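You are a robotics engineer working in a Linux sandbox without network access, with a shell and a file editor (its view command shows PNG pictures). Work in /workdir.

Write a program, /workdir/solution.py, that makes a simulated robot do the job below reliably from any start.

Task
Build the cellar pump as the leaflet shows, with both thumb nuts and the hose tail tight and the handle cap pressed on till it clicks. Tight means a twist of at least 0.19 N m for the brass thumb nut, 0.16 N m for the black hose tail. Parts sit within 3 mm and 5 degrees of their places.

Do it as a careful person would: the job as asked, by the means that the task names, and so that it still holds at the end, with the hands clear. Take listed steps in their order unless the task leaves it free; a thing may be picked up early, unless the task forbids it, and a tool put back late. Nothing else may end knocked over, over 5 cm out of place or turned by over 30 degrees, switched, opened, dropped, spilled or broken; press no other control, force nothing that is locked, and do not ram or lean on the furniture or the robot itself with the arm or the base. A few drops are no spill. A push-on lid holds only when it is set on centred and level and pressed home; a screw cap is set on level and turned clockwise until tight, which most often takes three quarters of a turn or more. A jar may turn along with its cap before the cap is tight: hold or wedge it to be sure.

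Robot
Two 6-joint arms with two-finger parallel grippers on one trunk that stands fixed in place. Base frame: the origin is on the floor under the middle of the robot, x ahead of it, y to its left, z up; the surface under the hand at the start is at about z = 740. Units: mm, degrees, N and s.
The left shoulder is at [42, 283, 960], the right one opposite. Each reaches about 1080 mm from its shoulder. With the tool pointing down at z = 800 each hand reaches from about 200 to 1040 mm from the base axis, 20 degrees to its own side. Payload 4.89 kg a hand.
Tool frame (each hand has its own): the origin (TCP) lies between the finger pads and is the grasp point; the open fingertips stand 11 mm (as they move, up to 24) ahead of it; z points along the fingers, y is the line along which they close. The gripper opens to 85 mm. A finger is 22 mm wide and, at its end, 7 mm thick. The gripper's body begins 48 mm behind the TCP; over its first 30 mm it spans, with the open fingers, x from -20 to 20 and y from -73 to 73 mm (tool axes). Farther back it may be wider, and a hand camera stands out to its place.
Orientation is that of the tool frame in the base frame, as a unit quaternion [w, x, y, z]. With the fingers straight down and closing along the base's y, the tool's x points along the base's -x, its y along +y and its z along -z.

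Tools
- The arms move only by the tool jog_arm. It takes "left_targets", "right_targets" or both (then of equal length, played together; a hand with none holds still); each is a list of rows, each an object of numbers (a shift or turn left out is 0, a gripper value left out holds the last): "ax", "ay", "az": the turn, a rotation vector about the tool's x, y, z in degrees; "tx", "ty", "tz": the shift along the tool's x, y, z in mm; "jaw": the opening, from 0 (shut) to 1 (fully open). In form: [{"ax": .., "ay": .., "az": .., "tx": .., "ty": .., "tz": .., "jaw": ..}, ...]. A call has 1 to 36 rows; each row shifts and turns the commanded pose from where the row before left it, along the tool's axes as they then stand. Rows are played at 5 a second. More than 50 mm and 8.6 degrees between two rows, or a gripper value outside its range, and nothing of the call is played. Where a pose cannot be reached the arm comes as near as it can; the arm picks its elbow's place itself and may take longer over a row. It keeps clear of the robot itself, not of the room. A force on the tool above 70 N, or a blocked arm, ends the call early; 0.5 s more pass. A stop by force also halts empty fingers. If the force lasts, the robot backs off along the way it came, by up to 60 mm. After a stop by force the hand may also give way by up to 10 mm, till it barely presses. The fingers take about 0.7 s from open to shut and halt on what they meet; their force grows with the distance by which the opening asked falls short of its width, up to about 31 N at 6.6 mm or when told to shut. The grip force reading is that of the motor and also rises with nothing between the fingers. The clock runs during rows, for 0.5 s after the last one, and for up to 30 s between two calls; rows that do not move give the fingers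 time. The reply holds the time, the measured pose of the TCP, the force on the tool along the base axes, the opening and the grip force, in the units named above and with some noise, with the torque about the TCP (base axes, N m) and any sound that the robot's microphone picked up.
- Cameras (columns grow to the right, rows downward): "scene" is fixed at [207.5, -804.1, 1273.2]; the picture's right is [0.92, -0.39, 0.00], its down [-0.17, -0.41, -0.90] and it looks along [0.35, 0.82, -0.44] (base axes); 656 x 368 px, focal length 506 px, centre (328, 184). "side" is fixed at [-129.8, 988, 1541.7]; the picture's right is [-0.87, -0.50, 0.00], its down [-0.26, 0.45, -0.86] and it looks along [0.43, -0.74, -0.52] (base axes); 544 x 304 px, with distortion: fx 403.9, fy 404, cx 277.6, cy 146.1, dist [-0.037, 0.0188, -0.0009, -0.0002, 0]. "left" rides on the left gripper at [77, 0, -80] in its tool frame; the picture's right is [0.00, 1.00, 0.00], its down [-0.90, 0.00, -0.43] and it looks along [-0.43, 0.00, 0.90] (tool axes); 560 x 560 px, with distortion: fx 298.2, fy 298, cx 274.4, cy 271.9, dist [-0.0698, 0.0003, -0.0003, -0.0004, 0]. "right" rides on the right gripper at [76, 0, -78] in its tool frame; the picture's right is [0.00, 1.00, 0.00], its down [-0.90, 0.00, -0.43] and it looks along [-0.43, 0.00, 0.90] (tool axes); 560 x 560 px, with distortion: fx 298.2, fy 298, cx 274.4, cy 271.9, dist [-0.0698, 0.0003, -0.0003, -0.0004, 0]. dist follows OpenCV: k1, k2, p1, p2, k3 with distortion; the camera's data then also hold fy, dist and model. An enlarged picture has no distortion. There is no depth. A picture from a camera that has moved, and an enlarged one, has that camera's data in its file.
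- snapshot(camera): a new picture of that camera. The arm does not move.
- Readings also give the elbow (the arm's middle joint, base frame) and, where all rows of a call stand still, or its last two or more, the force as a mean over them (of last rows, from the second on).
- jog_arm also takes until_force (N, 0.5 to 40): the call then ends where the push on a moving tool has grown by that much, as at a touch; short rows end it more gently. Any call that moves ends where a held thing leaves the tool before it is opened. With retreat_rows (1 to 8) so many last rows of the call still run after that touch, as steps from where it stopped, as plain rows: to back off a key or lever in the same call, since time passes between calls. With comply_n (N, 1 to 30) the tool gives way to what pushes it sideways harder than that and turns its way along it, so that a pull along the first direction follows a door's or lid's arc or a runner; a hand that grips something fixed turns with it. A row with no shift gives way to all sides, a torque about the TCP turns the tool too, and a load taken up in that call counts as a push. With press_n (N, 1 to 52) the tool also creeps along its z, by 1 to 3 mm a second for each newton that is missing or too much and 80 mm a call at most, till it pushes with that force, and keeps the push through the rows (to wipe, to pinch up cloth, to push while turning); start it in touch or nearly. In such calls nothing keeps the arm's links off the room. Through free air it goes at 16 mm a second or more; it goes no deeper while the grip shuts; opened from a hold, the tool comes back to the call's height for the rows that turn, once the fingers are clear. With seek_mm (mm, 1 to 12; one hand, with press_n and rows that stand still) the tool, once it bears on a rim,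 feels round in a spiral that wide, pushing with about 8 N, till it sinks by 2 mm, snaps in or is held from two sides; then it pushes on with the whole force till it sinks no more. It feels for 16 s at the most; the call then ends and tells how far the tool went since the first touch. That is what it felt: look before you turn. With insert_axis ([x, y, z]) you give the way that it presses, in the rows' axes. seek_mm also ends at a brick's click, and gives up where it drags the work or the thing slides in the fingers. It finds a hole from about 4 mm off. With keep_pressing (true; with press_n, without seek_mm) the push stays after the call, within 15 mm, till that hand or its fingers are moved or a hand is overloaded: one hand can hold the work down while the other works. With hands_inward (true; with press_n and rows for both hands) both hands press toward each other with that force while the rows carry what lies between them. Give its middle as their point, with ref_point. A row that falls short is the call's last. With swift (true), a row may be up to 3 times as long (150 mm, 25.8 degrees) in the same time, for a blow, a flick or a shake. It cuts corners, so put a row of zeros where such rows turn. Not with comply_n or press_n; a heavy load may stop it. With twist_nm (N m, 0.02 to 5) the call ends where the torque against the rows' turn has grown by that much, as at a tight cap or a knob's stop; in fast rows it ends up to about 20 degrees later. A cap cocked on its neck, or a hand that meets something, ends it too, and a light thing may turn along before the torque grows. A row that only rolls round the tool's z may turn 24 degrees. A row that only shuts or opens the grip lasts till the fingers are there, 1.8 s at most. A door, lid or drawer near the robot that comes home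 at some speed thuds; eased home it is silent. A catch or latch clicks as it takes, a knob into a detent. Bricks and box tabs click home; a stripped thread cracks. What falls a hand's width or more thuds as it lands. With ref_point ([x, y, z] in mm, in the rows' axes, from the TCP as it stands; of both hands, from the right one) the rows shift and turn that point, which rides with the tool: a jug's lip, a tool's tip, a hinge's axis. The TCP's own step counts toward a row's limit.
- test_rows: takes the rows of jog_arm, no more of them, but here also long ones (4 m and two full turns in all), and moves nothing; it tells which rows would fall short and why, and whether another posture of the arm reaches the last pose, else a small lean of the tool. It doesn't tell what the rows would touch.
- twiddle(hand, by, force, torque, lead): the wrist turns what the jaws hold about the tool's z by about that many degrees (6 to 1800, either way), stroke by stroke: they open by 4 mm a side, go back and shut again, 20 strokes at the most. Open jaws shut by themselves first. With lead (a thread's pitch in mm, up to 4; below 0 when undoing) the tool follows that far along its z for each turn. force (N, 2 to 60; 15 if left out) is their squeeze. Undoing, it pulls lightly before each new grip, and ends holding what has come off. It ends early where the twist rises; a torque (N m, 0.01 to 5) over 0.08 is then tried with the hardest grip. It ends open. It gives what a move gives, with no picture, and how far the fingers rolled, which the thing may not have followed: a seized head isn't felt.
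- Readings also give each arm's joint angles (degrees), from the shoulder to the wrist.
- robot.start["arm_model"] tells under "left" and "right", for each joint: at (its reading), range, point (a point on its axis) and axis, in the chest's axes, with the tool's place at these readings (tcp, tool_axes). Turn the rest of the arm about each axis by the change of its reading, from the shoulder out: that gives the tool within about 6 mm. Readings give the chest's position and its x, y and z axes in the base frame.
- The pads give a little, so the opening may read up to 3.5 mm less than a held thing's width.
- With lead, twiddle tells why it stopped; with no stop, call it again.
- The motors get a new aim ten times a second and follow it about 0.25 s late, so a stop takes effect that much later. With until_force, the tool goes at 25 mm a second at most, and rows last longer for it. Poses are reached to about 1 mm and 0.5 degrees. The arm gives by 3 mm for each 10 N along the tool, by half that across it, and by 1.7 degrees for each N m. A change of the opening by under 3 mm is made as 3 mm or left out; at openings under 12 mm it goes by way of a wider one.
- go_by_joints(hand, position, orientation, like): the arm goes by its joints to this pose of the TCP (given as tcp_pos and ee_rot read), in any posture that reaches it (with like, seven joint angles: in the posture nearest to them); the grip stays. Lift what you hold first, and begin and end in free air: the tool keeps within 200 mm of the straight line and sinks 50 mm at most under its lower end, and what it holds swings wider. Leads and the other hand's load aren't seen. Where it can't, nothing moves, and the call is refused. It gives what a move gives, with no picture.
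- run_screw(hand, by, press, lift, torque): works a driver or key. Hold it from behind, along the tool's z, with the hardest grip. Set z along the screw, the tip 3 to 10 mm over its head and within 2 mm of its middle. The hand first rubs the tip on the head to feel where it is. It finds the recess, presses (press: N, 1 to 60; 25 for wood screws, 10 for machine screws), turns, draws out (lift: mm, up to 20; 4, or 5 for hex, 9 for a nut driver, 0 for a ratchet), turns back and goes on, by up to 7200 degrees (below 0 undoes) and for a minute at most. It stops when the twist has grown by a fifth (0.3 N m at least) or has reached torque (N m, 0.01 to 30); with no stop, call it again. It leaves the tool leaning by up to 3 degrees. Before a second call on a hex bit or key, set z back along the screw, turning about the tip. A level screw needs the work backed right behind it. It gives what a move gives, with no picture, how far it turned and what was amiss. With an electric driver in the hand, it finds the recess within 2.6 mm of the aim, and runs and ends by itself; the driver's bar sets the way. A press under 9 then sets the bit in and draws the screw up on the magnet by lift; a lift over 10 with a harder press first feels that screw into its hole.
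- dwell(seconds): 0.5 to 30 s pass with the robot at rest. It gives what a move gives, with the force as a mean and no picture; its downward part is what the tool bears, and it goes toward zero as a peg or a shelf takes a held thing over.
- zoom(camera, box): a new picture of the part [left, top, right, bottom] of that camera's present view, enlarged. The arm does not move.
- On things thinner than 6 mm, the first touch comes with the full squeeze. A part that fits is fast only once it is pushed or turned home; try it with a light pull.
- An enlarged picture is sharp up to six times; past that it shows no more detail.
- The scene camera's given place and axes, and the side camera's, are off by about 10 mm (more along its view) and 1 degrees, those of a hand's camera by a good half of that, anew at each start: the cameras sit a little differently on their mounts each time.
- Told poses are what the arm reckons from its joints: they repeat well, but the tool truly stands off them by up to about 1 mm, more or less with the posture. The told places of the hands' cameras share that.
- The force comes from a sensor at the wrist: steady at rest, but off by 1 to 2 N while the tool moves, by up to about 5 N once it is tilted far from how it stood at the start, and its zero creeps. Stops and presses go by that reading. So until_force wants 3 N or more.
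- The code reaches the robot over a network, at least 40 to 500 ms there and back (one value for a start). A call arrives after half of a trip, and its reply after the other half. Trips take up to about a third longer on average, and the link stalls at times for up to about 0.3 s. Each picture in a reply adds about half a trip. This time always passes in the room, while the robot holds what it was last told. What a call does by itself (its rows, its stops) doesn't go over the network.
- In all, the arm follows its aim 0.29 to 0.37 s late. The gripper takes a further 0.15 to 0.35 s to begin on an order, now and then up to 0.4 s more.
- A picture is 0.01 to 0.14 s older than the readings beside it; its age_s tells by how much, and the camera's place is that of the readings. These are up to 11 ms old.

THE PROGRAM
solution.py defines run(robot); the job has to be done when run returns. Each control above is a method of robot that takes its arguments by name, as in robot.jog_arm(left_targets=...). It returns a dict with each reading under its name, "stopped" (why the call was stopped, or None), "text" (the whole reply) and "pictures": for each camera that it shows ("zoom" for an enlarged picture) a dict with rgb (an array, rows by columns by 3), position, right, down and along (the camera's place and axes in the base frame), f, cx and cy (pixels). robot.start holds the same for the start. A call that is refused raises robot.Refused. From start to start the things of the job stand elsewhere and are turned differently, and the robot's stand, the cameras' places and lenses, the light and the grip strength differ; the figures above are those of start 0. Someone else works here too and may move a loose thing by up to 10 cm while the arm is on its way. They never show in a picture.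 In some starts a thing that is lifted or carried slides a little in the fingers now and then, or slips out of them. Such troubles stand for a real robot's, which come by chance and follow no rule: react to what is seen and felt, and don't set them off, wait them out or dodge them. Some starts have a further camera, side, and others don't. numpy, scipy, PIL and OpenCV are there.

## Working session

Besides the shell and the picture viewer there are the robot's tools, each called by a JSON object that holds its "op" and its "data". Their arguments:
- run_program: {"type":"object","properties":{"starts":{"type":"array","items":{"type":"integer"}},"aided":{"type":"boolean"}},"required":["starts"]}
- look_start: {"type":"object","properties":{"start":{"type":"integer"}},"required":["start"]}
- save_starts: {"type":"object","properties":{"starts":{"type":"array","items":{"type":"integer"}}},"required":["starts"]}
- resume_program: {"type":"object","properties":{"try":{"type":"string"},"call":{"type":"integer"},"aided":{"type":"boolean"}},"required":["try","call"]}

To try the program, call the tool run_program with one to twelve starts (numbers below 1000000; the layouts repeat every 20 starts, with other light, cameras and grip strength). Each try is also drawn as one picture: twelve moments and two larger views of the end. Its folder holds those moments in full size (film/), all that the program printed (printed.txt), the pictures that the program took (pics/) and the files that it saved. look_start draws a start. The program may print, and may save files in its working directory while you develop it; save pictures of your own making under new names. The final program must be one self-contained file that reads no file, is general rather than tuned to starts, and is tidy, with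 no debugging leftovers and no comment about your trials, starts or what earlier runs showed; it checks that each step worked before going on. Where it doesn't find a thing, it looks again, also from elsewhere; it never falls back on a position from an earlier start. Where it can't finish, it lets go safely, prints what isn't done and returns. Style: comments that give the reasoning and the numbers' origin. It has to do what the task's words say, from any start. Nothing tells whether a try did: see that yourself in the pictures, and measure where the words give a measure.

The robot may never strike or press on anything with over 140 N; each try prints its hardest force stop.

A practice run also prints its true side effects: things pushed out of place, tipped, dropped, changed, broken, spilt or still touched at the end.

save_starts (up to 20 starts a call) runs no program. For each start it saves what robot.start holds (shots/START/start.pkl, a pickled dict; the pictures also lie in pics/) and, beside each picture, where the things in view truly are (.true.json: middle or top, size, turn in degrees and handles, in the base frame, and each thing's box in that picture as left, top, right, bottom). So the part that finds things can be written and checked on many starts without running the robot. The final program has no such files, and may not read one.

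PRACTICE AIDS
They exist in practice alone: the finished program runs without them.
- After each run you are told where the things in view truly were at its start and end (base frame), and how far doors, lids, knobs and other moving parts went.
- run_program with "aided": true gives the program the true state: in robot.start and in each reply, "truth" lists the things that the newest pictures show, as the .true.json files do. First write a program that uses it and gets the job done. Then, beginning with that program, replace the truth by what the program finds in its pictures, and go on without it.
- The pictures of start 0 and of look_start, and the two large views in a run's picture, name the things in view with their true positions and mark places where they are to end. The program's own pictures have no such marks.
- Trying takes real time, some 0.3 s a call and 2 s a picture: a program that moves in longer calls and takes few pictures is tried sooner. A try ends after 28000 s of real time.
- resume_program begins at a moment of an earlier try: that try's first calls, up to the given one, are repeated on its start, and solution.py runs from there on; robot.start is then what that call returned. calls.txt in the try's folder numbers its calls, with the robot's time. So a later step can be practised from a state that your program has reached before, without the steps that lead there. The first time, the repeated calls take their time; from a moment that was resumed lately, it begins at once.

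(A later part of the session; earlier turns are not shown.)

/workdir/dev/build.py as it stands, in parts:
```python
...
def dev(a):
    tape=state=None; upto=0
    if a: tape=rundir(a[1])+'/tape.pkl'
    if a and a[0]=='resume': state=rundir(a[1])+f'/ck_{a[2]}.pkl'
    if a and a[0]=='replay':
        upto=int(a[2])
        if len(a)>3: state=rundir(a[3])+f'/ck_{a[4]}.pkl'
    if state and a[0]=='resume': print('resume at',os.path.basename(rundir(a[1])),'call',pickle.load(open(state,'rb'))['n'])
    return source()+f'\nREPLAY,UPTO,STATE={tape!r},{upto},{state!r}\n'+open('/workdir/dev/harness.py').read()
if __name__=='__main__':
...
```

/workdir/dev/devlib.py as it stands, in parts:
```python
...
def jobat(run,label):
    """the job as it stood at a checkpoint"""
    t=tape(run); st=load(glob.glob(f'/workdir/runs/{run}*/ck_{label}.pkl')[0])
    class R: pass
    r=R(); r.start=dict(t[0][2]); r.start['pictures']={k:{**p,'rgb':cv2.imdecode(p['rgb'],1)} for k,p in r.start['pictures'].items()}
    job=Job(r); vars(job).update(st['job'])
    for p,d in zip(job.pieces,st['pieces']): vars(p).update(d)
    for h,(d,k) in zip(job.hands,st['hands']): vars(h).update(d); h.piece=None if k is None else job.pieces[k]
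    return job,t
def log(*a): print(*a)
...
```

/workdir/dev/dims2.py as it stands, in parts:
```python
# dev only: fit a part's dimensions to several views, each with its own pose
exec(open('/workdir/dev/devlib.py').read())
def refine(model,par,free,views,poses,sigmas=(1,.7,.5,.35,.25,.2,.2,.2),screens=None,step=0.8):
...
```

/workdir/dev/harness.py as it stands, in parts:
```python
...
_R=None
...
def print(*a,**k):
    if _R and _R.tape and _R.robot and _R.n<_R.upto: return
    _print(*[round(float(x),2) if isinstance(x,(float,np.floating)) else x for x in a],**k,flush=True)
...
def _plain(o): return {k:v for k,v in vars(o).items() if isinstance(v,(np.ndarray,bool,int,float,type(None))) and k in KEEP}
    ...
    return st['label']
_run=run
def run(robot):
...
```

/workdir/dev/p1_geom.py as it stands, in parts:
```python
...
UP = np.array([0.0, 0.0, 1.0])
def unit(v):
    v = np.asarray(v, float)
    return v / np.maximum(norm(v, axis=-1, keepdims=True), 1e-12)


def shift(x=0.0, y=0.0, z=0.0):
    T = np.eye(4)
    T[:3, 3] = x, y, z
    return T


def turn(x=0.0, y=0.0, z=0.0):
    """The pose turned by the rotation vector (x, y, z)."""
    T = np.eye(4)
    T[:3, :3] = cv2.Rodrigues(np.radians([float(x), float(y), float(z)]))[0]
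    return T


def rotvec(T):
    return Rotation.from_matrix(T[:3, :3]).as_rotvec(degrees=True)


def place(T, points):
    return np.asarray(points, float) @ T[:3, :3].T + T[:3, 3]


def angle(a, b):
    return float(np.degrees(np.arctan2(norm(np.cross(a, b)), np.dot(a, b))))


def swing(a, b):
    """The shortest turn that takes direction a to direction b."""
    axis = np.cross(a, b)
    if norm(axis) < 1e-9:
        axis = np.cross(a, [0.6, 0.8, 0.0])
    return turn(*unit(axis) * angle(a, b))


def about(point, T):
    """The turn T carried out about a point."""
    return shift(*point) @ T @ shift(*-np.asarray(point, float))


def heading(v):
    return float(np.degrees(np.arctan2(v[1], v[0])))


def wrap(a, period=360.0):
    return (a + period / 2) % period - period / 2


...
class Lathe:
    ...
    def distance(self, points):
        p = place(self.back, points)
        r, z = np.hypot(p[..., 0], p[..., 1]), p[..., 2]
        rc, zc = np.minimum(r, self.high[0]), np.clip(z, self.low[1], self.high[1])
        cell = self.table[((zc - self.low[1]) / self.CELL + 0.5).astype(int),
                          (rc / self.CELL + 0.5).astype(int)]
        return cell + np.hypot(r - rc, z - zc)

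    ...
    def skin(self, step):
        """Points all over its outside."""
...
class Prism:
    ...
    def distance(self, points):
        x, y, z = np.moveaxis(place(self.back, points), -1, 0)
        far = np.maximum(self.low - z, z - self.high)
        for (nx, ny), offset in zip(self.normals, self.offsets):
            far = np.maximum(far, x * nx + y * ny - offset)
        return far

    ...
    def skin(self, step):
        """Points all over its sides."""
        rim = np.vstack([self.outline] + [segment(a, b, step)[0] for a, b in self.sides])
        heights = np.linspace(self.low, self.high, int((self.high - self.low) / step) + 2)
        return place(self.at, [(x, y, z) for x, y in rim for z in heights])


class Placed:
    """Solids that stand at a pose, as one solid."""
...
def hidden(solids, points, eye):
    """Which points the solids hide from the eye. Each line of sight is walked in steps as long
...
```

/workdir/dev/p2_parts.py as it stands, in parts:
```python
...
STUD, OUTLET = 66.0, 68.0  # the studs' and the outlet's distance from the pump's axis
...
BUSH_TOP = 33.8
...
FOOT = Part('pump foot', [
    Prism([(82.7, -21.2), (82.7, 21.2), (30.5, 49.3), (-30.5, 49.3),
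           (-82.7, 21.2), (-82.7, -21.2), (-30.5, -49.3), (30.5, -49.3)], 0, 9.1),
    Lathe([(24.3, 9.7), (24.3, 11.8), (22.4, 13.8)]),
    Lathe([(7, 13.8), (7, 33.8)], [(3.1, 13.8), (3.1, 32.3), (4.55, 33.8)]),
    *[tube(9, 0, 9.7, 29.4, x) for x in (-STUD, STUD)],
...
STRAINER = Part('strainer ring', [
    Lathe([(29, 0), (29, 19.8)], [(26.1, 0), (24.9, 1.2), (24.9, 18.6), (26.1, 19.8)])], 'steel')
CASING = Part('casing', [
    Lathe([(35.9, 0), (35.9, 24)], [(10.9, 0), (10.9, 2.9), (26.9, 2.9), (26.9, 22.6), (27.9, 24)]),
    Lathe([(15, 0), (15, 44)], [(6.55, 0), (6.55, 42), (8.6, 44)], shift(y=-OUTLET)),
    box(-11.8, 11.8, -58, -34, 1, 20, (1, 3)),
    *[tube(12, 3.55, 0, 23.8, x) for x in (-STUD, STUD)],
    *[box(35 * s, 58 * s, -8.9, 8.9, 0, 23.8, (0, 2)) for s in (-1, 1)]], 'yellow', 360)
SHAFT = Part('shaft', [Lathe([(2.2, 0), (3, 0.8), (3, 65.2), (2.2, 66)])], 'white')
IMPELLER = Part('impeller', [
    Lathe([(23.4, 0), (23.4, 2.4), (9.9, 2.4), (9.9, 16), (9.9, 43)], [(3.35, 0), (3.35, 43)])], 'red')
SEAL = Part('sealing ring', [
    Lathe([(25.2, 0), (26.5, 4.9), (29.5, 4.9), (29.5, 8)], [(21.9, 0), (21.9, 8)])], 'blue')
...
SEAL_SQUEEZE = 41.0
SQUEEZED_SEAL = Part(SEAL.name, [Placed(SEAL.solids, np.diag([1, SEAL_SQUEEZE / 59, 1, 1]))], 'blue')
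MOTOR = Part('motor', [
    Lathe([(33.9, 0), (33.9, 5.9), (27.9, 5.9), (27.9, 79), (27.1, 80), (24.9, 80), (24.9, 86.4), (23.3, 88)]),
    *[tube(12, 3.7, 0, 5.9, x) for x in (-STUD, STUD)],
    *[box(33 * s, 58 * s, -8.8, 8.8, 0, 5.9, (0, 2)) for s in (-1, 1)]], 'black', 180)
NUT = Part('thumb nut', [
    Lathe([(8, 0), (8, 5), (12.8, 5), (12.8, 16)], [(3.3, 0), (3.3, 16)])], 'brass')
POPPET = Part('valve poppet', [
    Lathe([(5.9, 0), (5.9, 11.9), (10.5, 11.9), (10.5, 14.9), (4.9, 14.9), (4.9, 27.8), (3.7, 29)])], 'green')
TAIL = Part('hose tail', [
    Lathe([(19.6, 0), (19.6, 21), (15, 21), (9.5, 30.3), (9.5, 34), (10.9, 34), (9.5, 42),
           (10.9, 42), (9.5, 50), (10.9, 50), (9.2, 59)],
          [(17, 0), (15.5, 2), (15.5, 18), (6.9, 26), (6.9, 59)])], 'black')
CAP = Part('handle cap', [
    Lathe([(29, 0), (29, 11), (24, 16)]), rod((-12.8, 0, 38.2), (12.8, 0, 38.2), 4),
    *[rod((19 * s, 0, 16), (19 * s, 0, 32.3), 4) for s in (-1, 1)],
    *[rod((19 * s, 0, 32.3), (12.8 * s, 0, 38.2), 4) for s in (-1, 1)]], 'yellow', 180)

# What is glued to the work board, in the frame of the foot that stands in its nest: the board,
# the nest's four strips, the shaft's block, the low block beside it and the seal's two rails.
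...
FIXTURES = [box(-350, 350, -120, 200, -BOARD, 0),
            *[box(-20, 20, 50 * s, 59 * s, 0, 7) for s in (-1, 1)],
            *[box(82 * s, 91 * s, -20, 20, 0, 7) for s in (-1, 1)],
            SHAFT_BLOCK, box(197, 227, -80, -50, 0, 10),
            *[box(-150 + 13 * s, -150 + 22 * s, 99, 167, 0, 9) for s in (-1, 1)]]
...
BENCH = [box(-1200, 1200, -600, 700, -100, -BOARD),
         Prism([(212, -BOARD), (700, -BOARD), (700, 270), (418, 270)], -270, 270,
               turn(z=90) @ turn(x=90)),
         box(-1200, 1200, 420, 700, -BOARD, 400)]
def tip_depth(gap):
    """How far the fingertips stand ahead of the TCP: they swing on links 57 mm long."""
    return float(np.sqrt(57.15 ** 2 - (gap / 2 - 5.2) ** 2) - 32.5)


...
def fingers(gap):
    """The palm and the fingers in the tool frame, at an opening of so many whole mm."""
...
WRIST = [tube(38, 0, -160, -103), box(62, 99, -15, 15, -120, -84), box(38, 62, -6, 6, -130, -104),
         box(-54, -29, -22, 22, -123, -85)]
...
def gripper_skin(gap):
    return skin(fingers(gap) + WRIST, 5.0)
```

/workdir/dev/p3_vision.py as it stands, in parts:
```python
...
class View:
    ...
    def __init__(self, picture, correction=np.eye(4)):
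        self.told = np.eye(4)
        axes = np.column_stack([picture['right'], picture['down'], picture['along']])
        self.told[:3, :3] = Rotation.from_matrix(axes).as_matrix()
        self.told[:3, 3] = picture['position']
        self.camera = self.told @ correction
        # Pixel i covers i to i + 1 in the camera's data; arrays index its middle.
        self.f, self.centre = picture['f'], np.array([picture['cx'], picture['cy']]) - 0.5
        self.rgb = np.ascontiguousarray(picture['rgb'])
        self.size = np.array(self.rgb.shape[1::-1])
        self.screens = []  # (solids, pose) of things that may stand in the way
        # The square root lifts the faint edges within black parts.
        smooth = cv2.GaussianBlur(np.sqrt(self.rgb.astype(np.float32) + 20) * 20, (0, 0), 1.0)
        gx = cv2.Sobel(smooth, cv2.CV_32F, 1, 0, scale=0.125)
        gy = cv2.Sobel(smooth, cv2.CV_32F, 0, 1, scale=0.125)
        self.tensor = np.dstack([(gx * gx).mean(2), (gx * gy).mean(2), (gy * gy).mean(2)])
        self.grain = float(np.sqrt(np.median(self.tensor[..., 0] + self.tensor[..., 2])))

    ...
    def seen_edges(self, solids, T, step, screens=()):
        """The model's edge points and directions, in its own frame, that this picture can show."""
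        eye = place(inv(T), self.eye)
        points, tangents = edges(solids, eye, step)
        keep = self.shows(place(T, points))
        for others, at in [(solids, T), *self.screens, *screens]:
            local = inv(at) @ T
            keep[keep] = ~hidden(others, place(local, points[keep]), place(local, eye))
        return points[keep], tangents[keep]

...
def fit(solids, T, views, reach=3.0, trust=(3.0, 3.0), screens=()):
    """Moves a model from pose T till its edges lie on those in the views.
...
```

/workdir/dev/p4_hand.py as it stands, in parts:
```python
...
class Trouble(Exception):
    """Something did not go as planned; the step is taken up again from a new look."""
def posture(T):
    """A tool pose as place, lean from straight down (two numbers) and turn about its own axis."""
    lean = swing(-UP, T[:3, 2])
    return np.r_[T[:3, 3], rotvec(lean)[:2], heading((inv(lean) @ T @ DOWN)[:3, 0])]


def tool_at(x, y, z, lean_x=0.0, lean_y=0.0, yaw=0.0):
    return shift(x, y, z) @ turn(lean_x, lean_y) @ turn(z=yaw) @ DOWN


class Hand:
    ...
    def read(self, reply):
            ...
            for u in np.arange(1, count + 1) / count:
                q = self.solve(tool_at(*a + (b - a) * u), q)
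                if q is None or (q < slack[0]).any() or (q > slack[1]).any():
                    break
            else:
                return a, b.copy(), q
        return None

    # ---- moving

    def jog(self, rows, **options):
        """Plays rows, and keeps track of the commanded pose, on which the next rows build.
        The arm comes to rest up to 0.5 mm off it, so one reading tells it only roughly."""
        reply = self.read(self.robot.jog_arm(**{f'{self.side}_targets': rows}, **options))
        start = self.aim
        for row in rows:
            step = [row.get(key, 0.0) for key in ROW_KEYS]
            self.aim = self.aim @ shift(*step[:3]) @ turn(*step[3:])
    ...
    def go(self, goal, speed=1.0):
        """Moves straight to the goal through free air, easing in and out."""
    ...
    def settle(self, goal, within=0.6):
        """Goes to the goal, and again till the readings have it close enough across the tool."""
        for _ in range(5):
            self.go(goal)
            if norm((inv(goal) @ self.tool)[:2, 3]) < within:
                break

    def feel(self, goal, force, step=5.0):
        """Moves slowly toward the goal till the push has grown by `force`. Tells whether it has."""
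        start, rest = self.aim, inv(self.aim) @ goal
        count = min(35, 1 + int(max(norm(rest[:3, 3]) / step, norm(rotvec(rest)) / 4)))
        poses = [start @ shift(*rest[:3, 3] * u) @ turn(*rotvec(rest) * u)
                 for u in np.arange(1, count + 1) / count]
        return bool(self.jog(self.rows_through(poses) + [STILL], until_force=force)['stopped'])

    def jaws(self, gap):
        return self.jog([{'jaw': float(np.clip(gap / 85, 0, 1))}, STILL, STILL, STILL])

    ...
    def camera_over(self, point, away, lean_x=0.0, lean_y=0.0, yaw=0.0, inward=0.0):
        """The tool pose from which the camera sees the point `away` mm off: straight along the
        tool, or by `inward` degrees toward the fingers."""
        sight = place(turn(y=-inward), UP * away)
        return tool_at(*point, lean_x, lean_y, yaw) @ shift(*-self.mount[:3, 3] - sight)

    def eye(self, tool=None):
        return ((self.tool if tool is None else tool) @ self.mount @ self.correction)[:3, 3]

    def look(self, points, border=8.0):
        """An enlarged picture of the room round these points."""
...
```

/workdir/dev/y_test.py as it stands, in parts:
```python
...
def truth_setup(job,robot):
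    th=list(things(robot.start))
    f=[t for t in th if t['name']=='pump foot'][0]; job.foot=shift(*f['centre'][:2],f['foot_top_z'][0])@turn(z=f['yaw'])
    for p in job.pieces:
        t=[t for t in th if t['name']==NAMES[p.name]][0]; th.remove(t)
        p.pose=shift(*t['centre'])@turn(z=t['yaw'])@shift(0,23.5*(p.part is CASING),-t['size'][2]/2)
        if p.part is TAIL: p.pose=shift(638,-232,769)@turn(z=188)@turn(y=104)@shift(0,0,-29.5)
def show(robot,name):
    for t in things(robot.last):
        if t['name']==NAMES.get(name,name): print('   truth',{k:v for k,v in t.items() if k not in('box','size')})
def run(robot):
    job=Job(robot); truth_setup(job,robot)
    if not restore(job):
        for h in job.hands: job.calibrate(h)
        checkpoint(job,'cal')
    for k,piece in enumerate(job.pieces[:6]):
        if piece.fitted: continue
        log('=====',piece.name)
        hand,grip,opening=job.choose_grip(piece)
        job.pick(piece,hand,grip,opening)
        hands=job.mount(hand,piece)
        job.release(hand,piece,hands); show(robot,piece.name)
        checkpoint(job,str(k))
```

View /tmp/v.png

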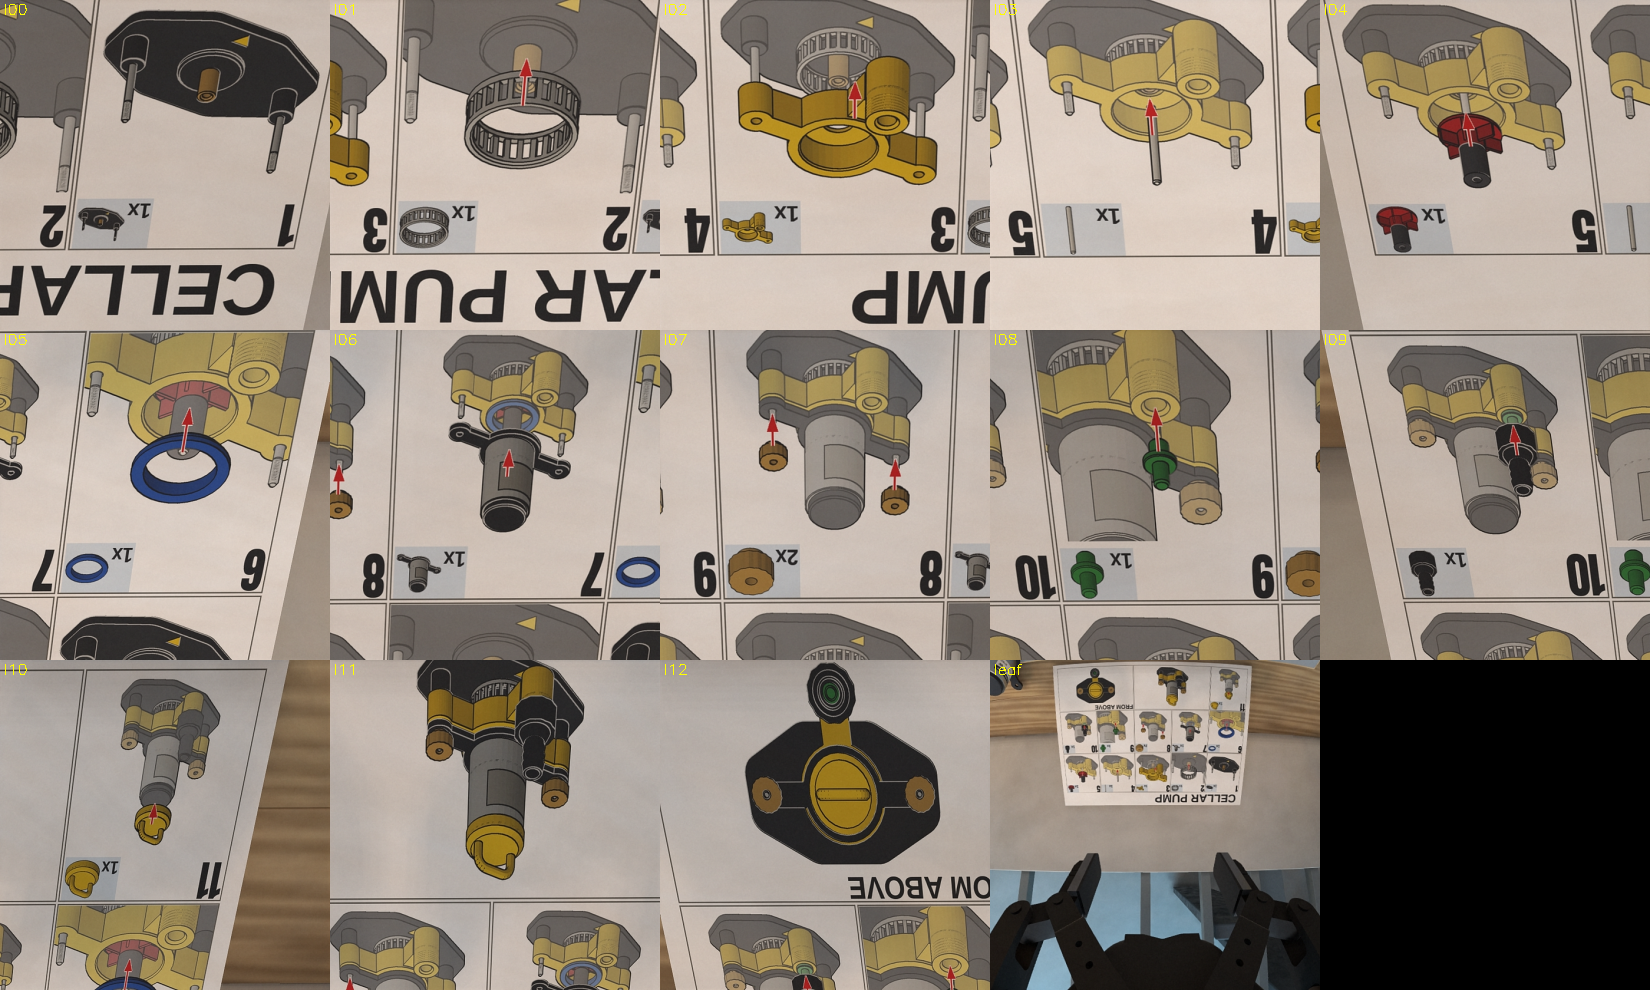

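```bash
cd /workdir/dev; cp p6_job.py old/p6_job_v1.py
python3 - <<'E'
import re
s=open('p3_vision.py').read()
s=s.replace("        self.screens = []  # (solids, pose) of things that may stand in the way\n","")
s=s.replace("[(solids, T), *self.screens, *screens]","[(solids, T), *screens]")
open('p3_vision.py','w').write(s)
s=open('harness.py').read()
a=s.index("KEEP=("); b=s.index("_run=run")
s=s[:a]+'''KEEP=('tool','aim','joints','gap','force','torque','correction','grasp','rest','fitted','foot','table')
def checkpoint(job,label):
    st=dict(n=_R.n,label=label,job=_plain(job),hands=[_plain(h) for h in job.hands],pieces=[(_plain(p),job.hands.index(p.hand) if p.hand else None) for p in job.pieces])
    if _R.robot: _pk.dump(st,open(f'ck_{label}.pkl','wb'))
    print('#### checkpoint',label,'call',_R.n,'cpu',_time.process_time())
def restore(job):
    st=_R.state
    if not st: return None
    vars(job).update(st['job'])
    for p,(d,k) in zip(job.pieces,st['pieces']): vars(p).update(d); p.hand=None if k is None else job.hands[k]
    for h,d in zip(job.hands,st['hands']): vars(h).update(d)
    return st['label']
'''+s[b:]
open('harness.py','w').write(s)
s=open('devlib.py').read()
s=s.replace("""    for p,d in zip(job.pieces,st['pieces']): vars(p).update(d)
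    for h,(d,k) in zip(job.hands,st['hands']): vars(h).update(d); h.piece=None if k is None else job.pieces[k]
""","""    for p,(d,k) in zip(job.pieces,st['pieces']): vars(p).update(d); p.hand=None if k is None else job.hands[k]
    for h,d in zip(job.hands,st['hands']): vars(h).update(d)
""")
open('devlib.py','w').write(s)
E
cat > p5_bench.py <<'E'
# ------------------------------------------------------------------ the leaflet's steps


class Piece:
    """One step of the leaflet: a part, where it belongs, how it is held for that, and where it is."""

    def __init__(self, part, seat, entry, tip, width, guide=None, spins=range(0, 360, 15), twist=None):
        self.part, self.name = part, part.name
        self.seat = shift(*seat)  # its place in the foot's frame
        self.entry = entry  # how far above that it first meets the pump
        self.tip, self.width = tip, width  # the fingertips' height on it, and its width there
        self.guide = guide  # the piece that guides it, if that is not the foot
        self.spins = spins  # the ways round in which the fingers may take it
        self.twist = twist  # N m that make it tight, if it is screwed on
        self.rest = None  # its pose while no hand has it
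        self.hand = self.grasp = None  # the hand that has it, and its pose in that tool's frame
        self.fitted = False

    @property
    def pose(self):
        return self.hand.tool @ self.grasp if self.hand else self.rest

    @property
    def shape(self):
        return SQUEEZED_SEAL if self.hand and self.part is SEAL else self.part

    def points(self):
        return place(self.pose, self.shape.skin)


def leaflet():
    """Steps 2 to 11; the foot of step 1 stands ready. Each seat is the top of what carries it."""
    strainer = Piece(STRAINER, (0, 0, 10), 25, 5, 58)
    casing = Piece(CASING, (0, 0, 30), 48, 5, 72, spins=(48, 132, 228, 312))
    shaft = Piece(SHAFT, (0, 0, 14), 20, 46, 6)
    impeller = Piece(IMPELLER, (0, 0, 34), 46, 24, 19.8, shaft)
    seal = Piece(SEAL, (0, 0, 49), 31, 4, 59, casing)
    motor = Piece(MOTOR, (0, 0, 57), 23, 54, 55.8)
    nuts = [Piece(NUT, (x, 0, 63), 15, 5, 25.6, twist=0.19) for x in (-STUD, STUD)]
    poppet = Piece(POPPET, (0, -OUTLET, 62), 12, 17.5, 9.8, casing)
    tail = Piece(TAIL, (0, -OUTLET, 58), 33, 36, 21.6, casing, twist=0.16)
    cap = Piece(CAP, (0, 0, 137), 9, 18, 8, motor, spins=(0, 180))
    return [strainer, casing, shaft, impeller, seal, motor, *nuts, poppet, tail, cap]


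# ------------------------------------------------------------------ moving about the bench


class Bench:
    """Knows where everything is, and moves the hands clear of it."""

    def __init__(self, robot):
        self.robot = robot
        self.hands = [Hand(robot, 'right'), Hand(robot, 'left')]
        self.pieces = leaflet()
        self.foot = None

    def other(self, hand):
        return self.hands[hand is self.hands[0]]

    def held(self, hand):
        return next((piece for piece in self.pieces if piece.hand is hand), None)

    def standing(self, skip=()):
        """The pieces that have been found and are in no hand."""
        return [piece for piece in self.pieces
                if piece.rest is not None and not piece.hand and piece not in skip]

    def room(self, points, skip=(), most=30.0):
        """The least distance from these points to anything on the bench."""
        local = place(inv(self.foot), points)
        least = min(most, distance(BENCH, local).min())
        low = local[:, 2] < 30 + most
        if low.any():
            least = min(least, distance(FIXTURES, local[low]).min())
        for part, T in [(FOOT, self.foot)] + [(piece.part, piece.rest) for piece in self.standing(skip)]:
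            near = norm(points - place(T, part.middle), axis=1) < part.radius + least
            if near.any():
                least = min(least, distance(part.solids, place(inv(T), points[near])).min())
        return float(least)

    def way(self, hand, goal):
        """The lowest way to the goal that keeps 15 mm from everything, or as much as its ends do.
        Loose parts may have been moved, so it crosses the bench above the tallest of them."""
        piece, start = self.held(hand), hand.tool
        points = gripper_skin(round(hand.gap))
        if piece:
            points = np.vstack([points, place(piece.grasp, piece.shape.skin)])
        ends = [(T[:3, 3], self.room(place(T, points))) for T in (start, goal)]
        floor = 12 + max([self.foot[2, 3]] + [other.points()[:, 2].max() for other in self.standing()
                                              if not other.fitted])

        def free(T):
            at, swept = T[:3, 3], place(T, points)
            if swept[:, 2].min() < floor and min(norm((at - end)[:2]) for end, _ in ends) > 30:
                return False
            return self.room(swept, most=16) >= min(15, *(room - 1 + 0.2 * norm(at - end) for end, room in ends))

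        low, top = sorted((start[2, 3], goal[2, 3]))
        for height in (low, *np.arange(low + 20, top, 30), *(top + np.arange(0, 240, 30))):
            stops = [shift(z=height - T[2, 3]) @ T for T in (start, goal) if height > T[2, 3] + 1] + [goal]
            at, joints = start, hand.joints
            for stop in stops:
                line = hand.line(at, joints, stop)
                if line is None:
                    break
                a, b, joints = line
                count = 1 + int(norm((b - a)[:3]) / 15 + norm((b - a)[3:]) / 10)
                if not all(free(tool_at(*a + (b - a) * u)) for u in np.arange(1, count + 1) / count):
                    break
                at = stop
            else:
                return stops
        return None

    def move(self, hand, goal):
        stops = self.way(hand, goal)
        if stops is None and self.way(hand, self.parking(hand)):
            self.move(hand, self.parking(hand))
            stops = self.way(hand, goal)
        if stops is None:
            raise Trouble(f'there is no free way for the {hand.side} hand')
        for stop in stops:
            hand.go(stop)

    def parking(self, hand):
        return tool_at(520, self.foot[1, 3] + hand.sign * 520, self.foot[2, 3] + 280)

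    def park(self, hand):
        if norm(hand.tool - self.parking(hand)) > 3:
            self.move(hand, self.parking(hand))

    def travel(self, hand, goal):
        """Takes one hand to a pose, with the other out of its way."""
        self.park(self.other(hand))
        self.move(hand, goal)

    # ---- measuring

    def screens(self, skip=()):
        """Everything but the foot that may hide a thing, as (solids, pose)."""
        return ([(piece.shape.solids, piece.pose) for piece in self.pieces
                 if piece.pose is not None and piece not in skip]
                + [(fingers(round(hand.gap)), hand.tool) for hand in self.hands]
                + [(FIXTURES[1:], self.foot)])

    def measure(self, piece, at, views, reach=3.0, trust=(3.0, 4.0)):
        """Fits a piece near a pose. Gives its pose and how well the best view bears that out."""
        screens = self.screens([piece]) + [(FOOT.solids, self.foot)]
        T, support = fit(piece.shape.solids, at, views, reach, trust, screens)
        if piece.part.period is None:
            T = shift(*T[:3, 3] - at[:3, 3]) @ about(at[:3, 3], swing(at[:3, 2], T[:3, 2])) @ at
        log('  measure', piece.name, (inv(self.foot) @ T)[:3, 3], rotvec(inv(self.foot) @ swing(UP, T[:3, 2]) @ self.foot)[:2], wrap(heading(T[:3, 0]) - heading(self.foot[:3, 0])), np.array(support))
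        return T, max(support)

    def calibrate(self, hand):
        """Finds how the camera truly sits on the hand, from the foot seen in six postures."""
        seen = []
        middle = np.array([0, 0, 25.0])
        for away, lean_x, lean_y, yaw in ((330, 0, 0, 0), (230, 0, 0, 0), (240, 0, -28, 0),
                                          (240, -28 * hand.sign, 0, 0), (230, 0, 0, -75), (230, 0, 0, 75)):
            self.travel(hand, hand.camera_over(place(self.foot, middle), away, lean_x, lean_y, yaw))
            view = hand.look(place(self.foot, FOOT.skin), 15)
            own = [(fingers(round(hand.gap)), hand.tool)]
            T, _ = fit(FOOT.solids, self.foot, [view], 6.0, (8.0, 2.0), own)
            T, (support,) = fit(FOOT.solids, T, [view], 1.5, (8.0, 2.0), own)
            log('calibrate', hand.side, T[:3, 3], rotvec(T), support)
            if support > 0.45:
                seen.append((view.told, inv(view.camera) @ T))
        if len(seen) < 4:
            raise Trouble('the foot was not seen well enough')

        def unpack(x):
            return shift(*x[:3]) @ turn(*x[3:6]), shift(*x[6:9]) @ self.foot @ turn(*x[9:])

        def misfit(x, felt):
            # The arm's own errors are about 0.3 mm and 0.1 degrees, the mount's 5 mm and 0.5.
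            correction, foot = unpack(x)
            poses = [told @ correction @ relative for told, relative in seen]
            return np.concatenate([np.r_[(place(T, middle) - place(foot, middle)) / 0.3,
                                         rotvec(T @ inv(foot)) / 0.1] for T in poses]
                                  + [x[:3] / 5, x[3:6] / 0.5, (foot[2, 3] - np.array(felt)) / 0.05])

        def solve(*felt):
            best = least_squares(misfit, np.zeros(12), loss='soft_l1', f_scale=2.0, args=(felt,))
            hand.correction, self.foot = unpack(best.x)
            log('  correction', best.x[:6], 'foot', self.foot[:3, 3], rotvec(self.foot), 'cost', best.cost)

        # The pictures leave the height open by 2 mm; a light touch on the foot's bush settles it.
        solve()
        touch = tool_at(*place(self.foot, UP * (BUSH_TOP + tip_depth(0))), yaw=heading(self.foot[:3, 0]))
        hand.jaws(0)
        self.travel(hand, shift(z=8) @ touch)
        if not hand.feel(shift(z=-6) @ touch, 4, 0.7):
            raise Trouble('the foot was not felt where it was seen')
        log('  touch', hand.tool[:3, 3], hand.force)
        solve(hand.tool[2, 3] - tip_depth(0) - BUSH_TOP)
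        self.move(hand, shift(z=90) @ touch)
        hand.jaws(85)

    def pump(self, skip=()):
        """The pump as built so far, in the foot's frame."""
        return FOOT.solids + [Placed(piece.part.solids, inv(self.foot) @ piece.rest)
                              for piece in self.standing(skip) if piece.fitted]

    def watch(self, hand, points):
        """Brings the other hand to where its camera sees these points from the side, as near to
        square to this hand's view as the pump and the fingers allow. Gives the hands that see."""
        helper, middle = self.other(hand), points.mean(0)
        own, bones = heading(hand.eye() - middle), hand.bones(hand.joints)
        solids = [Placed(self.pump(), self.foot), Placed(fingers(round(hand.gap)), hand.tool)]
        choices = []
        for side in helper.sign * np.arange(50, 151, 20):
            lean = 30 * unit(np.cross(UP, turn(z=side)[:3, 0]))
            goal = helper.camera_over(middle, 330, *lean[:2], side - 180, 30)
            joints = helper.reach(goal)
            if joints is not None and norm(helper.bones(joints)[:, None] - bones, axis=2).min() > 150:
                shown = 1 - hidden(solids, points, helper.eye(goal)).mean()
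                choices.append((shown * (0.3 + abs(np.sin(np.radians(side - own)))), side, goal))
        for _, _, goal in sorted(choices, key=lambda choice: choice[:2], reverse=True):
            if self.way(helper, goal):
                log('  watch', [(round(c[0], 2), int(c[1])) for c in choices], own)
                self.move(helper, goal)
                return [hand, helper]
        return [hand]

    def survey(self, hands, piece):
        """Pictures of the pump and of a piece at it. No two arms agree to better than a millimetre,
        so each camera is then shifted till it has the foot where it is known to stand. Gives the
        views and the shift of the first."""
        corners = place(self.foot, [(x, y, z) for x in (-80, 80) for y in (-45, 45) for z in (0, 40)])
        screens = self.screens([other for other in self.pieces if other.fitted and other is not piece])
        views, shifts = [], []
        for hand in hands:
            view = hand.look(np.vstack([piece.points(), corners]), 3)
            T, (support,) = fit(self.pump([piece]), self.foot, [view], 2.0, (1.5, 0.25), screens)
            log('  survey', hand.side, (inv(self.foot) @ T)[:3, 3], rotvec(inv(self.foot) @ T), support)
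            shifts.append(self.foot @ inv(T))
            view.camera = shifts[-1] @ view.camera
            views.append(view)
        return views, shifts[0]
E
cat > p7_job.py <<'E'
# ------------------------------------------------------------------ the job


class Job(Bench):

    # ---- picking up

    def grips(self, piece):
        """The ways to take a piece as it stands: (merit, tool pose in its frame, its width there).
        One that stands is taken along its axis, one that lies across its lower end."""
        if angle(piece.pose[:3, 2], UP) < 50:
            return self.grips_along(piece)
        height, width, deepest = CROSS_GRIPS[piece.part]
        down = place(inv(piece.pose), piece.pose[:3, 3] - UP)
        found = []
        for lean in (0, -15, 15):
            for depth in deepest * np.array([1, 0.7, 0.4]):
                for yaw in (0, 180):
                    grip = (shift(z=height) @ turn(z=heading(down)) @ turn(y=90 + lean) @ turn(z=yaw)
                            @ shift(z=depth - tip_depth(width)))
                    found.append((4 * depth / deepest - abs(lean) / 5 + 2 * (yaw > 0), grip, width))
        return found

    def grips_along(self, piece):
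        return [(-1.5 * higher, tool_at(0, 0, piece.tip + higher + tip_depth(piece.width), yaw=spin), piece.width)
                for spin in piece.spins for higher in (0, 2, 4)]

    def mounting_pose(self, hand, piece, grasp):
        """The tool's pose that puts the piece on its seat, turned as suits the hand best, and its merit."""
        best = -np.inf, None
        seat = self.foot @ piece.seat
        points = gripper_skin(round(min(85, piece.width + 8)))
        pump = [Placed(self.pump(), self.foot)]
        mouth = place(shift(z=piece.entry + 6) @ seat, piece.part.skin[::20] * [1, 1, 0])
        for spin in np.arange(0, 360, piece.part.period or 15):
            goal = seat @ turn(z=spin) @ inv(grasp)
            merit = min(self.room(place(shift(z=3) @ goal, points), [piece]), 12) - abs(posture(goal)[5]) / 60
            if merit > best[0] and hand.reach(goal) is not None:
                merit -= 6 * hidden(pump, mouth, hand.eye(shift(z=piece.entry + 6) @ goal)).mean()
                best = max(best, (merit, goal), key=lambda choice: choice[0])
        return best

    def choose_grip(self, piece):
        """The hand and grip with the most room, of those that the arms can reach."""
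        choices = []
        for merit, grip, width in self.grips(piece):
            goal = piece.pose @ grip
            points = gripper_skin(round(min(85, width + 16)))
            # The open fingers end higher up than those that have shut on it.
            room = min(self.room(place(goal, gripper_skin(round(width))), [piece], 6) + 1,
                       *(self.room(place(goal @ shift(z=-back), points), [piece], 7) for back in (0, 15, 30, 50)))
            for hand in self.hands:
                side = hand.sign * (goal[1, 3] - self.foot[1, 3])
                if room > 1 and side > -170:
                    choices.append((merit + 2 * room - abs(posture(goal)[5]) / 60 + 3 * np.tanh(side / 100),
                                    hand, grip, width))
        for merit, hand, grip, width in sorted(choices, key=lambda choice: -choice[0]):
            goal = piece.pose @ grip
            if (all(hand.reach(goal @ shift(z=-back)) is not None for back in (0, 60))
                    and (piece.part.period is None or self.mounting_pose(hand, piece, inv(grip))[0] > 1)):
                log('  grip', hand.side, posture(goal), 'merit', merit, 'of', len(choices))
                return hand, grip, width
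        raise Trouble(f'there is no room to grip the {piece.name}')

    def close_on(self, hand, piece, grip, width):
        """From just behind the grip: looks, comes down round the piece, looks again and shuts."""
        back = -(inv(piece.pose @ grip) @ hand.tool)[2, 3]
        hand.jaws(min(85, width + 16))
        at, views = piece.pose, []
        for last in (False, True):
            views.append(hand.look(place(at, piece.part.skin)))
            at, support = self.measure(piece, at, views)
            if angle(at[:3, 2], UP) < 3:
                at = about(place(at, piece.part.middle), swing(at[:3, 2], UP)) @ at
            if not last:
                hand.go(at @ grip @ shift(z=-back))
                if hand.feel(at @ grip, 6):
                    raise Trouble('touched')
        hand.settle(at @ grip)
        hand.jaws(SEAL_SQUEEZE if piece.part is SEAL else 0)
        log('  closed', hand.gap, hand.force)
        grasp = inv(hand.tool) @ at
        if piece.part.period is None and abs(grasp[2, 2]) > 0.7:
            grasp = grasp @ turn(z=heading(inv(grasp)[:3, 1]) - 90)
        # The fingers draw it into the middle between them.
        piece.hand, piece.grasp = hand, shift(y=-place(grasp, UP * grip[2, 3] * 0)[1]) @ grasp

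    def approach(self, piece, grip):
        """The tool's pose from which the open fingers, 15 mm short of the piece, come to the grip."""
        short = 15 + tip_depth(0) - place(inv(grip), piece.part.skin)[:, 2].min()
        return piece.pose @ grip @ shift(z=-max(35, short))

    def pick(self, piece):
        hand, grip, width = self.choose_grip(piece)
        self.travel(hand, self.approach(piece, grip))
        self.close_on(hand, piece, grip, width)
        hand.go(shift(z=45) @ hand.aim, 0.5)
        log('  lifted', hand.gap, hand.force, piece.grasp[:3, 3])

    def hand_over(self, piece):
        """Passes a piece that is held across to the other hand, which takes it along its axis.
        The two tools meet in a V over the free front of the bench."""
        giver, taker = piece.hand, self.other(piece.hand)
        wrist, axis = -UP, piece.grasp[:3, 2]
        half = angle(wrist, axis) / 2
        meeting = [self.foot[0, 3] - 110, self.foot[1, 3], self.foot[2, 3] + 230]
        frame = np.eye(4)
        frame[:3, :3] = Rotation.align_vectors(
            [place(turn(x=-giver.sign * half), UP), place(turn(x=giver.sign * half), UP)], [wrist, axis])[0].as_matrix()
        self.travel(giver, shift(*meeting) @ frame)
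        own = [Placed(fingers(round(giver.gap)) + WRIST, giver.tool)]
        points = gripper_skin(round(min(85, piece.width + 16)))
        choices = []
        for merit, grip, width in self.grips_along(piece):
            goal = piece.pose @ grip
            if taker.reach(goal) is not None:
                room = distance(own, place(goal, points)).min()
                across = abs(goal[:3, 0] @ giver.tool[:3, 1])
                choices.append((merit + 2 * min(room, 7) + 3 * across - abs(posture(goal)[5]) / 60, room, grip))
        _, room, grip = max(choices, key=lambda choice: choice[0])
        log('  hand over', posture(giver.tool), posture(piece.pose @ grip), room)
        ready = self.approach(piece, grip)
        taker.jaws(min(85, piece.width + 16))
        self.move(taker, ready @ shift(z=-80))
        taker.go(ready)
        self.close_on(taker, piece, grip, piece.width)
        giver.jaws(giver.gap + 20)
        taker.go(taker.aim @ shift(z=-50), 0.5)
        giver.go(giver.aim @ shift(z=-80))

    # ---- putting on

    def align(self, piece, hands):
        """Brings the piece over its seat; gives the tool's pose when it is home."""
        hand, above = piece.hand, shift(z=piece.entry + 6)
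        for _ in range(4):
            views, offset = self.survey(hands, piece)
            held, support = self.measure(piece, offset @ piece.pose, views, 2.5, (1.5, 1.5))
            piece.grasp = inv(offset @ hand.tool) @ held
            seat = self.foot @ piece.seat
            if piece.guide:
                guide, support = self.measure(piece.guide, piece.guide.rest, views, 1.5, (0.7, 0.7))
                mouth = piece.seat[:3, 3] - piece.guide.seat[:3, 3]
                mouth[2] = min(mouth[2] + piece.entry, piece.guide.part.height)
                seat[:2, 3] = place(guide, mouth)[:2]
            level = swing(held[:3, 2], UP) @ held
            spin = wrap(heading(seat[:3, 0]) - heading(level[:3, 0]), piece.part.period) if piece.part.period else 0
            goal = turn(z=spin) @ level
            goal[:3, 3] = seat[:3, 3]
            home = inv(offset) @ goal @ inv(piece.grasp)
            off = (above @ goal)[:3, 3] - held[:3, 3]
            log('  off', off, spin, angle(held[:3, 2], UP), 'grasp', piece.grasp[:3, 3], piece.grasp[:3, 2])
            hand.settle(above @ home, 0.45)
            if norm(off[:2]) < 1 and abs(spin) < 1:
                break
        return home

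    def lower(self, piece, home):
        """Lowers the piece till it bears; gives how far it then is above its seat."""
        hand = piece.hand
        if not hand.feel(shift(z=max(piece.entry - 5, 2)) @ home, 5, 1.0):
            hand.feel(shift(z=-5) @ home, 6, 2.0)
        log('  lowered', hand.tool[:3, 3] - home[:3, 3], hand.force, hand.torque)
        return hand.tool[2, 3] - home[2, 3]

    def bring(self, piece):
        hand = piece.hand
        _, home = self.mounting_pose(hand, piece, piece.grasp)
        self.travel(hand, shift(z=piece.entry + 8) @ home)
        return self.watch(hand, piece.points()[piece.shape.skin[:, 2] < 15])

    def release(self, piece, hands):
        hand, piece.rest = piece.hand, piece.pose
        hand.jaws(min(85, piece.width + 10))
        piece.hand = None
        hand.go(shift(z=piece.part.height - piece.tip + 25) @ hand.aim, 0.5)
        views, _ = self.survey(hands, piece)
        piece.rest, support = self.measure(piece, piece.rest, views)
        piece.fitted = True


def run(robot):
    pass
E
rm p6_job.py
python3 - <<'E'
s=open('/workdir/dev/p4_hand.py').read()
s=s.replace('''    # ---- moving
''','''    def reach(self, goal):
        """The joint angles at a pose, coming from where the arm stood at first; None if out of reach."""
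        way = self.line(self.zero_tool, self.zero, goal)
        return None if way is None else way[2]

    # ---- moving
''')
open('/workdir/dev/p4_hand.py','w').write(s)
s=open('/workdir/dev/p2_parts.py').read()
s=s.replace('''# What is glued''','''# Where a part that lies is taken across its axis, so that its upper end stays free for the other
# hand: the height of the fingers' middle on it, its width there, and how far their tips pass its axis.
CROSS_GRIPS = {TAIL: (10, 38.5, 10), POPPET: (-2, 11.8, 6)}

# What is glued''')
open('/workdir/dev/p2_parts.py','w').write(s)
s=open('/workdir/dev/y_test.py').read()
a=s.index('def run(robot)')
s=s[:a].replace('p.pose=','p.rest=').replace("shift(638,-232,769)@turn(z=188)","shift(638,-237,769)@turn(z=185)")+'''def run(robot):
    job=Job(robot); truth_setup(job,robot)
    if not restore(job):
        for h in job.hands: job.calibrate(h)
        checkpoint(job,'cal')
    for k,piece in enumerate(job.pieces[:7]):
        if piece.fitted: continue
        log('=====',piece.name)
        job.pick(piece)
        hands=job.bring(piece); hand=piece.hand
        home=job.align(piece,hands)
        if piece.twist:
            checkpoint(job,'nut'); return
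        if piece.part is SEAL:
            hand.feel(shift(z=1.5)@home,5,2.0); log('seal',hand.tool[:3,3]-home[:3,3],hand.force)
        else:
            left=job.lower(piece,home)
            for force in (12,20):
                if left>2.5:
                    hand.feel(shift(z=-5)@home,force,2.0); left=hand.tool[2,3]-home[2,3]; log('push',force,left,hand.force,hand.torque)
        job.release(piece,hands); show(robot,piece.name)
        checkpoint(job,str(k))
'''
open('/workdir/dev/y_test.py','w').write(s)
E
cd /workdir; python3 dev/build.py
```

```text
1175 lines
```

{"op": "run_program", "data": {"starts": [4], "aided": true}}

```text
start 4: the program ran to its end; ended at 429 s after 221 calls; force stops 0; side effects: spare nut1 is still touched; picture: runs/011_start4/film.png
truly, at the start (base frame, mm): slotted strainer ring middle [548.0, 177.0, 762.0], turned -96.0 degrees; yellow pump casing middle [754.0, 271.0, 774.0], turned -178.0 degrees; white ceramic shaft middle [595.0, -145.0, 785.0], turned -90.0 degrees; red impeller middle [674.0, -124.0, 773.0], turned 159.0 degrees; blue sealing ring middle [793.0, 155.0, 765.0], turned -90.0 degrees; pump motor middle [830.0, -314.0, 796.0], turned -111.0 degrees; green valve poppet middle [549.0, -205.0, 766.0], turned -156.0 degrees; brass thumb nut middle [831.0, 58.0, 760.0], turned -155.0 degrees; brass thumb nut middle [800.0, -27.0, 760.0], turned -90.0 degrees; black hose tail middle [638.0, -232.0, 769.0], turned -172.0 degrees; yellow handle cap middle [831.0, -141.0, 774.0], turned 95.0 degrees; pump foot middle [660.0, 5.0, 791.0], turned -90.0 degrees; pump work board middle [700.0, 5.0, 759.0], turned -90.0 degrees; pump leaflet middle [972.0, 5.0, 873.0], turned -90.0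 degrees
truly, at the end (base frame, mm): slotted strainer ring middle [660.0, 5.0, 772.0], turned -60.0 degrees; yellow pump casing middle [637.0, 5.0, 804.0], turned -90.0 degrees; white ceramic shaft middle [660.0, 5.0, 799.0], turned -90.0 degrees; red impeller middle [659.0, 5.0, 807.0], turned 149.0 degrees; blue sealing ring middle [661.0, 5.0, 805.0], turned -89.0 degrees; pump motor middle [660.0, 5.0, 853.0], turned -90.0 degrees; green valve poppet middle [549.0, -205.0, 766.0], turned -156.0 degrees; brass thumb nut middle [660.0, 71.0, 844.0], turned 150.0 degrees; brass thumb nut middle [800.0, -27.0, 760.0], turned -90.0 degrees; black hose tail middle [638.0, -237.0, 769.0], turned -128.0 degrees; yellow handle cap middle [831.0, -141.0, 774.0], turned 95.0 degrees; pump foot middle [660.0, 5.0, 791.0], turned -90.0 degrees; pump work board middle [700.0, 5.0, 759.0], turned -90.0 degrees; pump leaflet middle [972.0, 5.0, 873.0], turned -90.0 degrees
.21] [-0.06 -0.15] -21.14 [0.57]
#180   measure motor [319.54 170.65   0.26] [-0.11 -0.23] -21.19 [0.41 0.59]
#182   closed 55.5 [-0.6  0.5  0.6]
#183   lifted 55.5 [-0.6  0.  -5. ] [ 0.17  0.   74.29]
#186   watch [(np.float64(0.88), 50), (np.float64(1.12), 70), (np.float64(1.25), 90), (np.float64(1.3), 110), (np.float64(1.2), 130), (np.float64(1.0), 150)] -165.45
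#188   survey right [1.01 0.19 0.32] [-0.11 -0.2   0.22] 0.64
#189   survey left [ 0.06 -0.22 -0.76] [0.21 0.11 0.02] 0.58
#189   measure motor [-1.27  0.14 86.37] [0.15 0.31] 0.22 [0.63 0.55]
#189   off [-0.12 -1.21 -0.38] -0.22 0.34 grasp [-0.4   0.38 74.42] [ 0. -0. -1.]
#191   survey right [1.14 0.06 0.56] [-0.11 -0.17  0.22] 0.64
#192   survey left [ 0.05 -0.23 -0.77] [0.2  0.12 0.02] 0.6
#192   measure motor [ 0.15  0.67 84.69] [ 0.33 -0.19] 0.21 [0.63 0.54]
#192   off [-0.65  0.2   1.31] -0.21 0.38 grasp [-0.18  0.42 73.96] [ 0. -0. -1.]
#196   lowered [ 0.58  0.13 -0.51] [-0.6 -0.1 -1.8] [ 0.05 -0.12 -0.01]
#199   survey right [ 1.5  -0.16  0.87] [-0.75 -0.3   0.27] 0.58
#200   survey left [-0.08 -0.41 -0.35] [-0.41 -0.08  0.29] 0.57
#200   measure motor [ 0.21  0.02 56.5 ] [0.73 0.12] -0.26 [0.57 0.57]
   truth {'name': 'pump motor', 'centre': [660.0, 5.0, 853.0], 'yaw': -90.0, 'tilt': 0, 'foot_top_z': [809.0, 897.0]}
#### checkpoint 5 call 200 cpu 26.64
#200 ===== thumb nut
#200   grip left [831.    58.   781.14   0.     0.    -5.  ] merit 13.65 of 144
#204   measure thumb nut [-52.98 171.    -1.49] [-0.1   0.57] -64.9 [0.69]
#207   measure thumb nut [-53.02 170.98  -1.47] [-0.16  0.44] -64.9 [0.68 0.72]
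#209   closed 26.1 [-0.4 -0.8  0.3]
#210   lifted 26.1 [ 0.1 -0.6 -0.9] [ 0.52  0.   29.54]
#213   watch [(np.float64(0.44), -50), (np.float64(0.14), -70), (np.float64(0.0), -90), (np.float64(0.0), -110), (np.float64(0.36), -130), (np.float64(0.22), -150)] 119.93
#215   survey left [ 0.36 -0.13 -0.55] [-0.35 -0.03  0.02] 0.59
#216   survey right [ 2.09 -1.47 -0.03] [-0.57 -0.36  0.41] 0.54
#216   measure thumb nut [-67.03  -0.68  86.41] [ 0.73 -0.06] 30.08 [0.63 0.59]
#216   off [ 0.7  -0.98 -2.41] 0 0.74 grasp [ 0.61  0.21 29.06] [ 0.   -0.01 -1.  ]
#219   survey left [ 0.31 -0.34 -0.24] [-0.38 -0.05  0.05] 0.59
#220   survey right [ 2.08 -1.37 -0.03] [-0.57 -0.37  0.42] 0.54
#220   measure thumb nut [-66.21  -0.34  83.71] [-0.3  -0.02] 30.05 [0.6  0.55]
#220   off [ 0.35 -0.17  0.29] 0 0.3 grasp [ 0.73 -0.09 28.48] [-0.   -0.01 -1.  ]
#### checkpoint nut call 221 cpu 30.03
cpu 29.15
```

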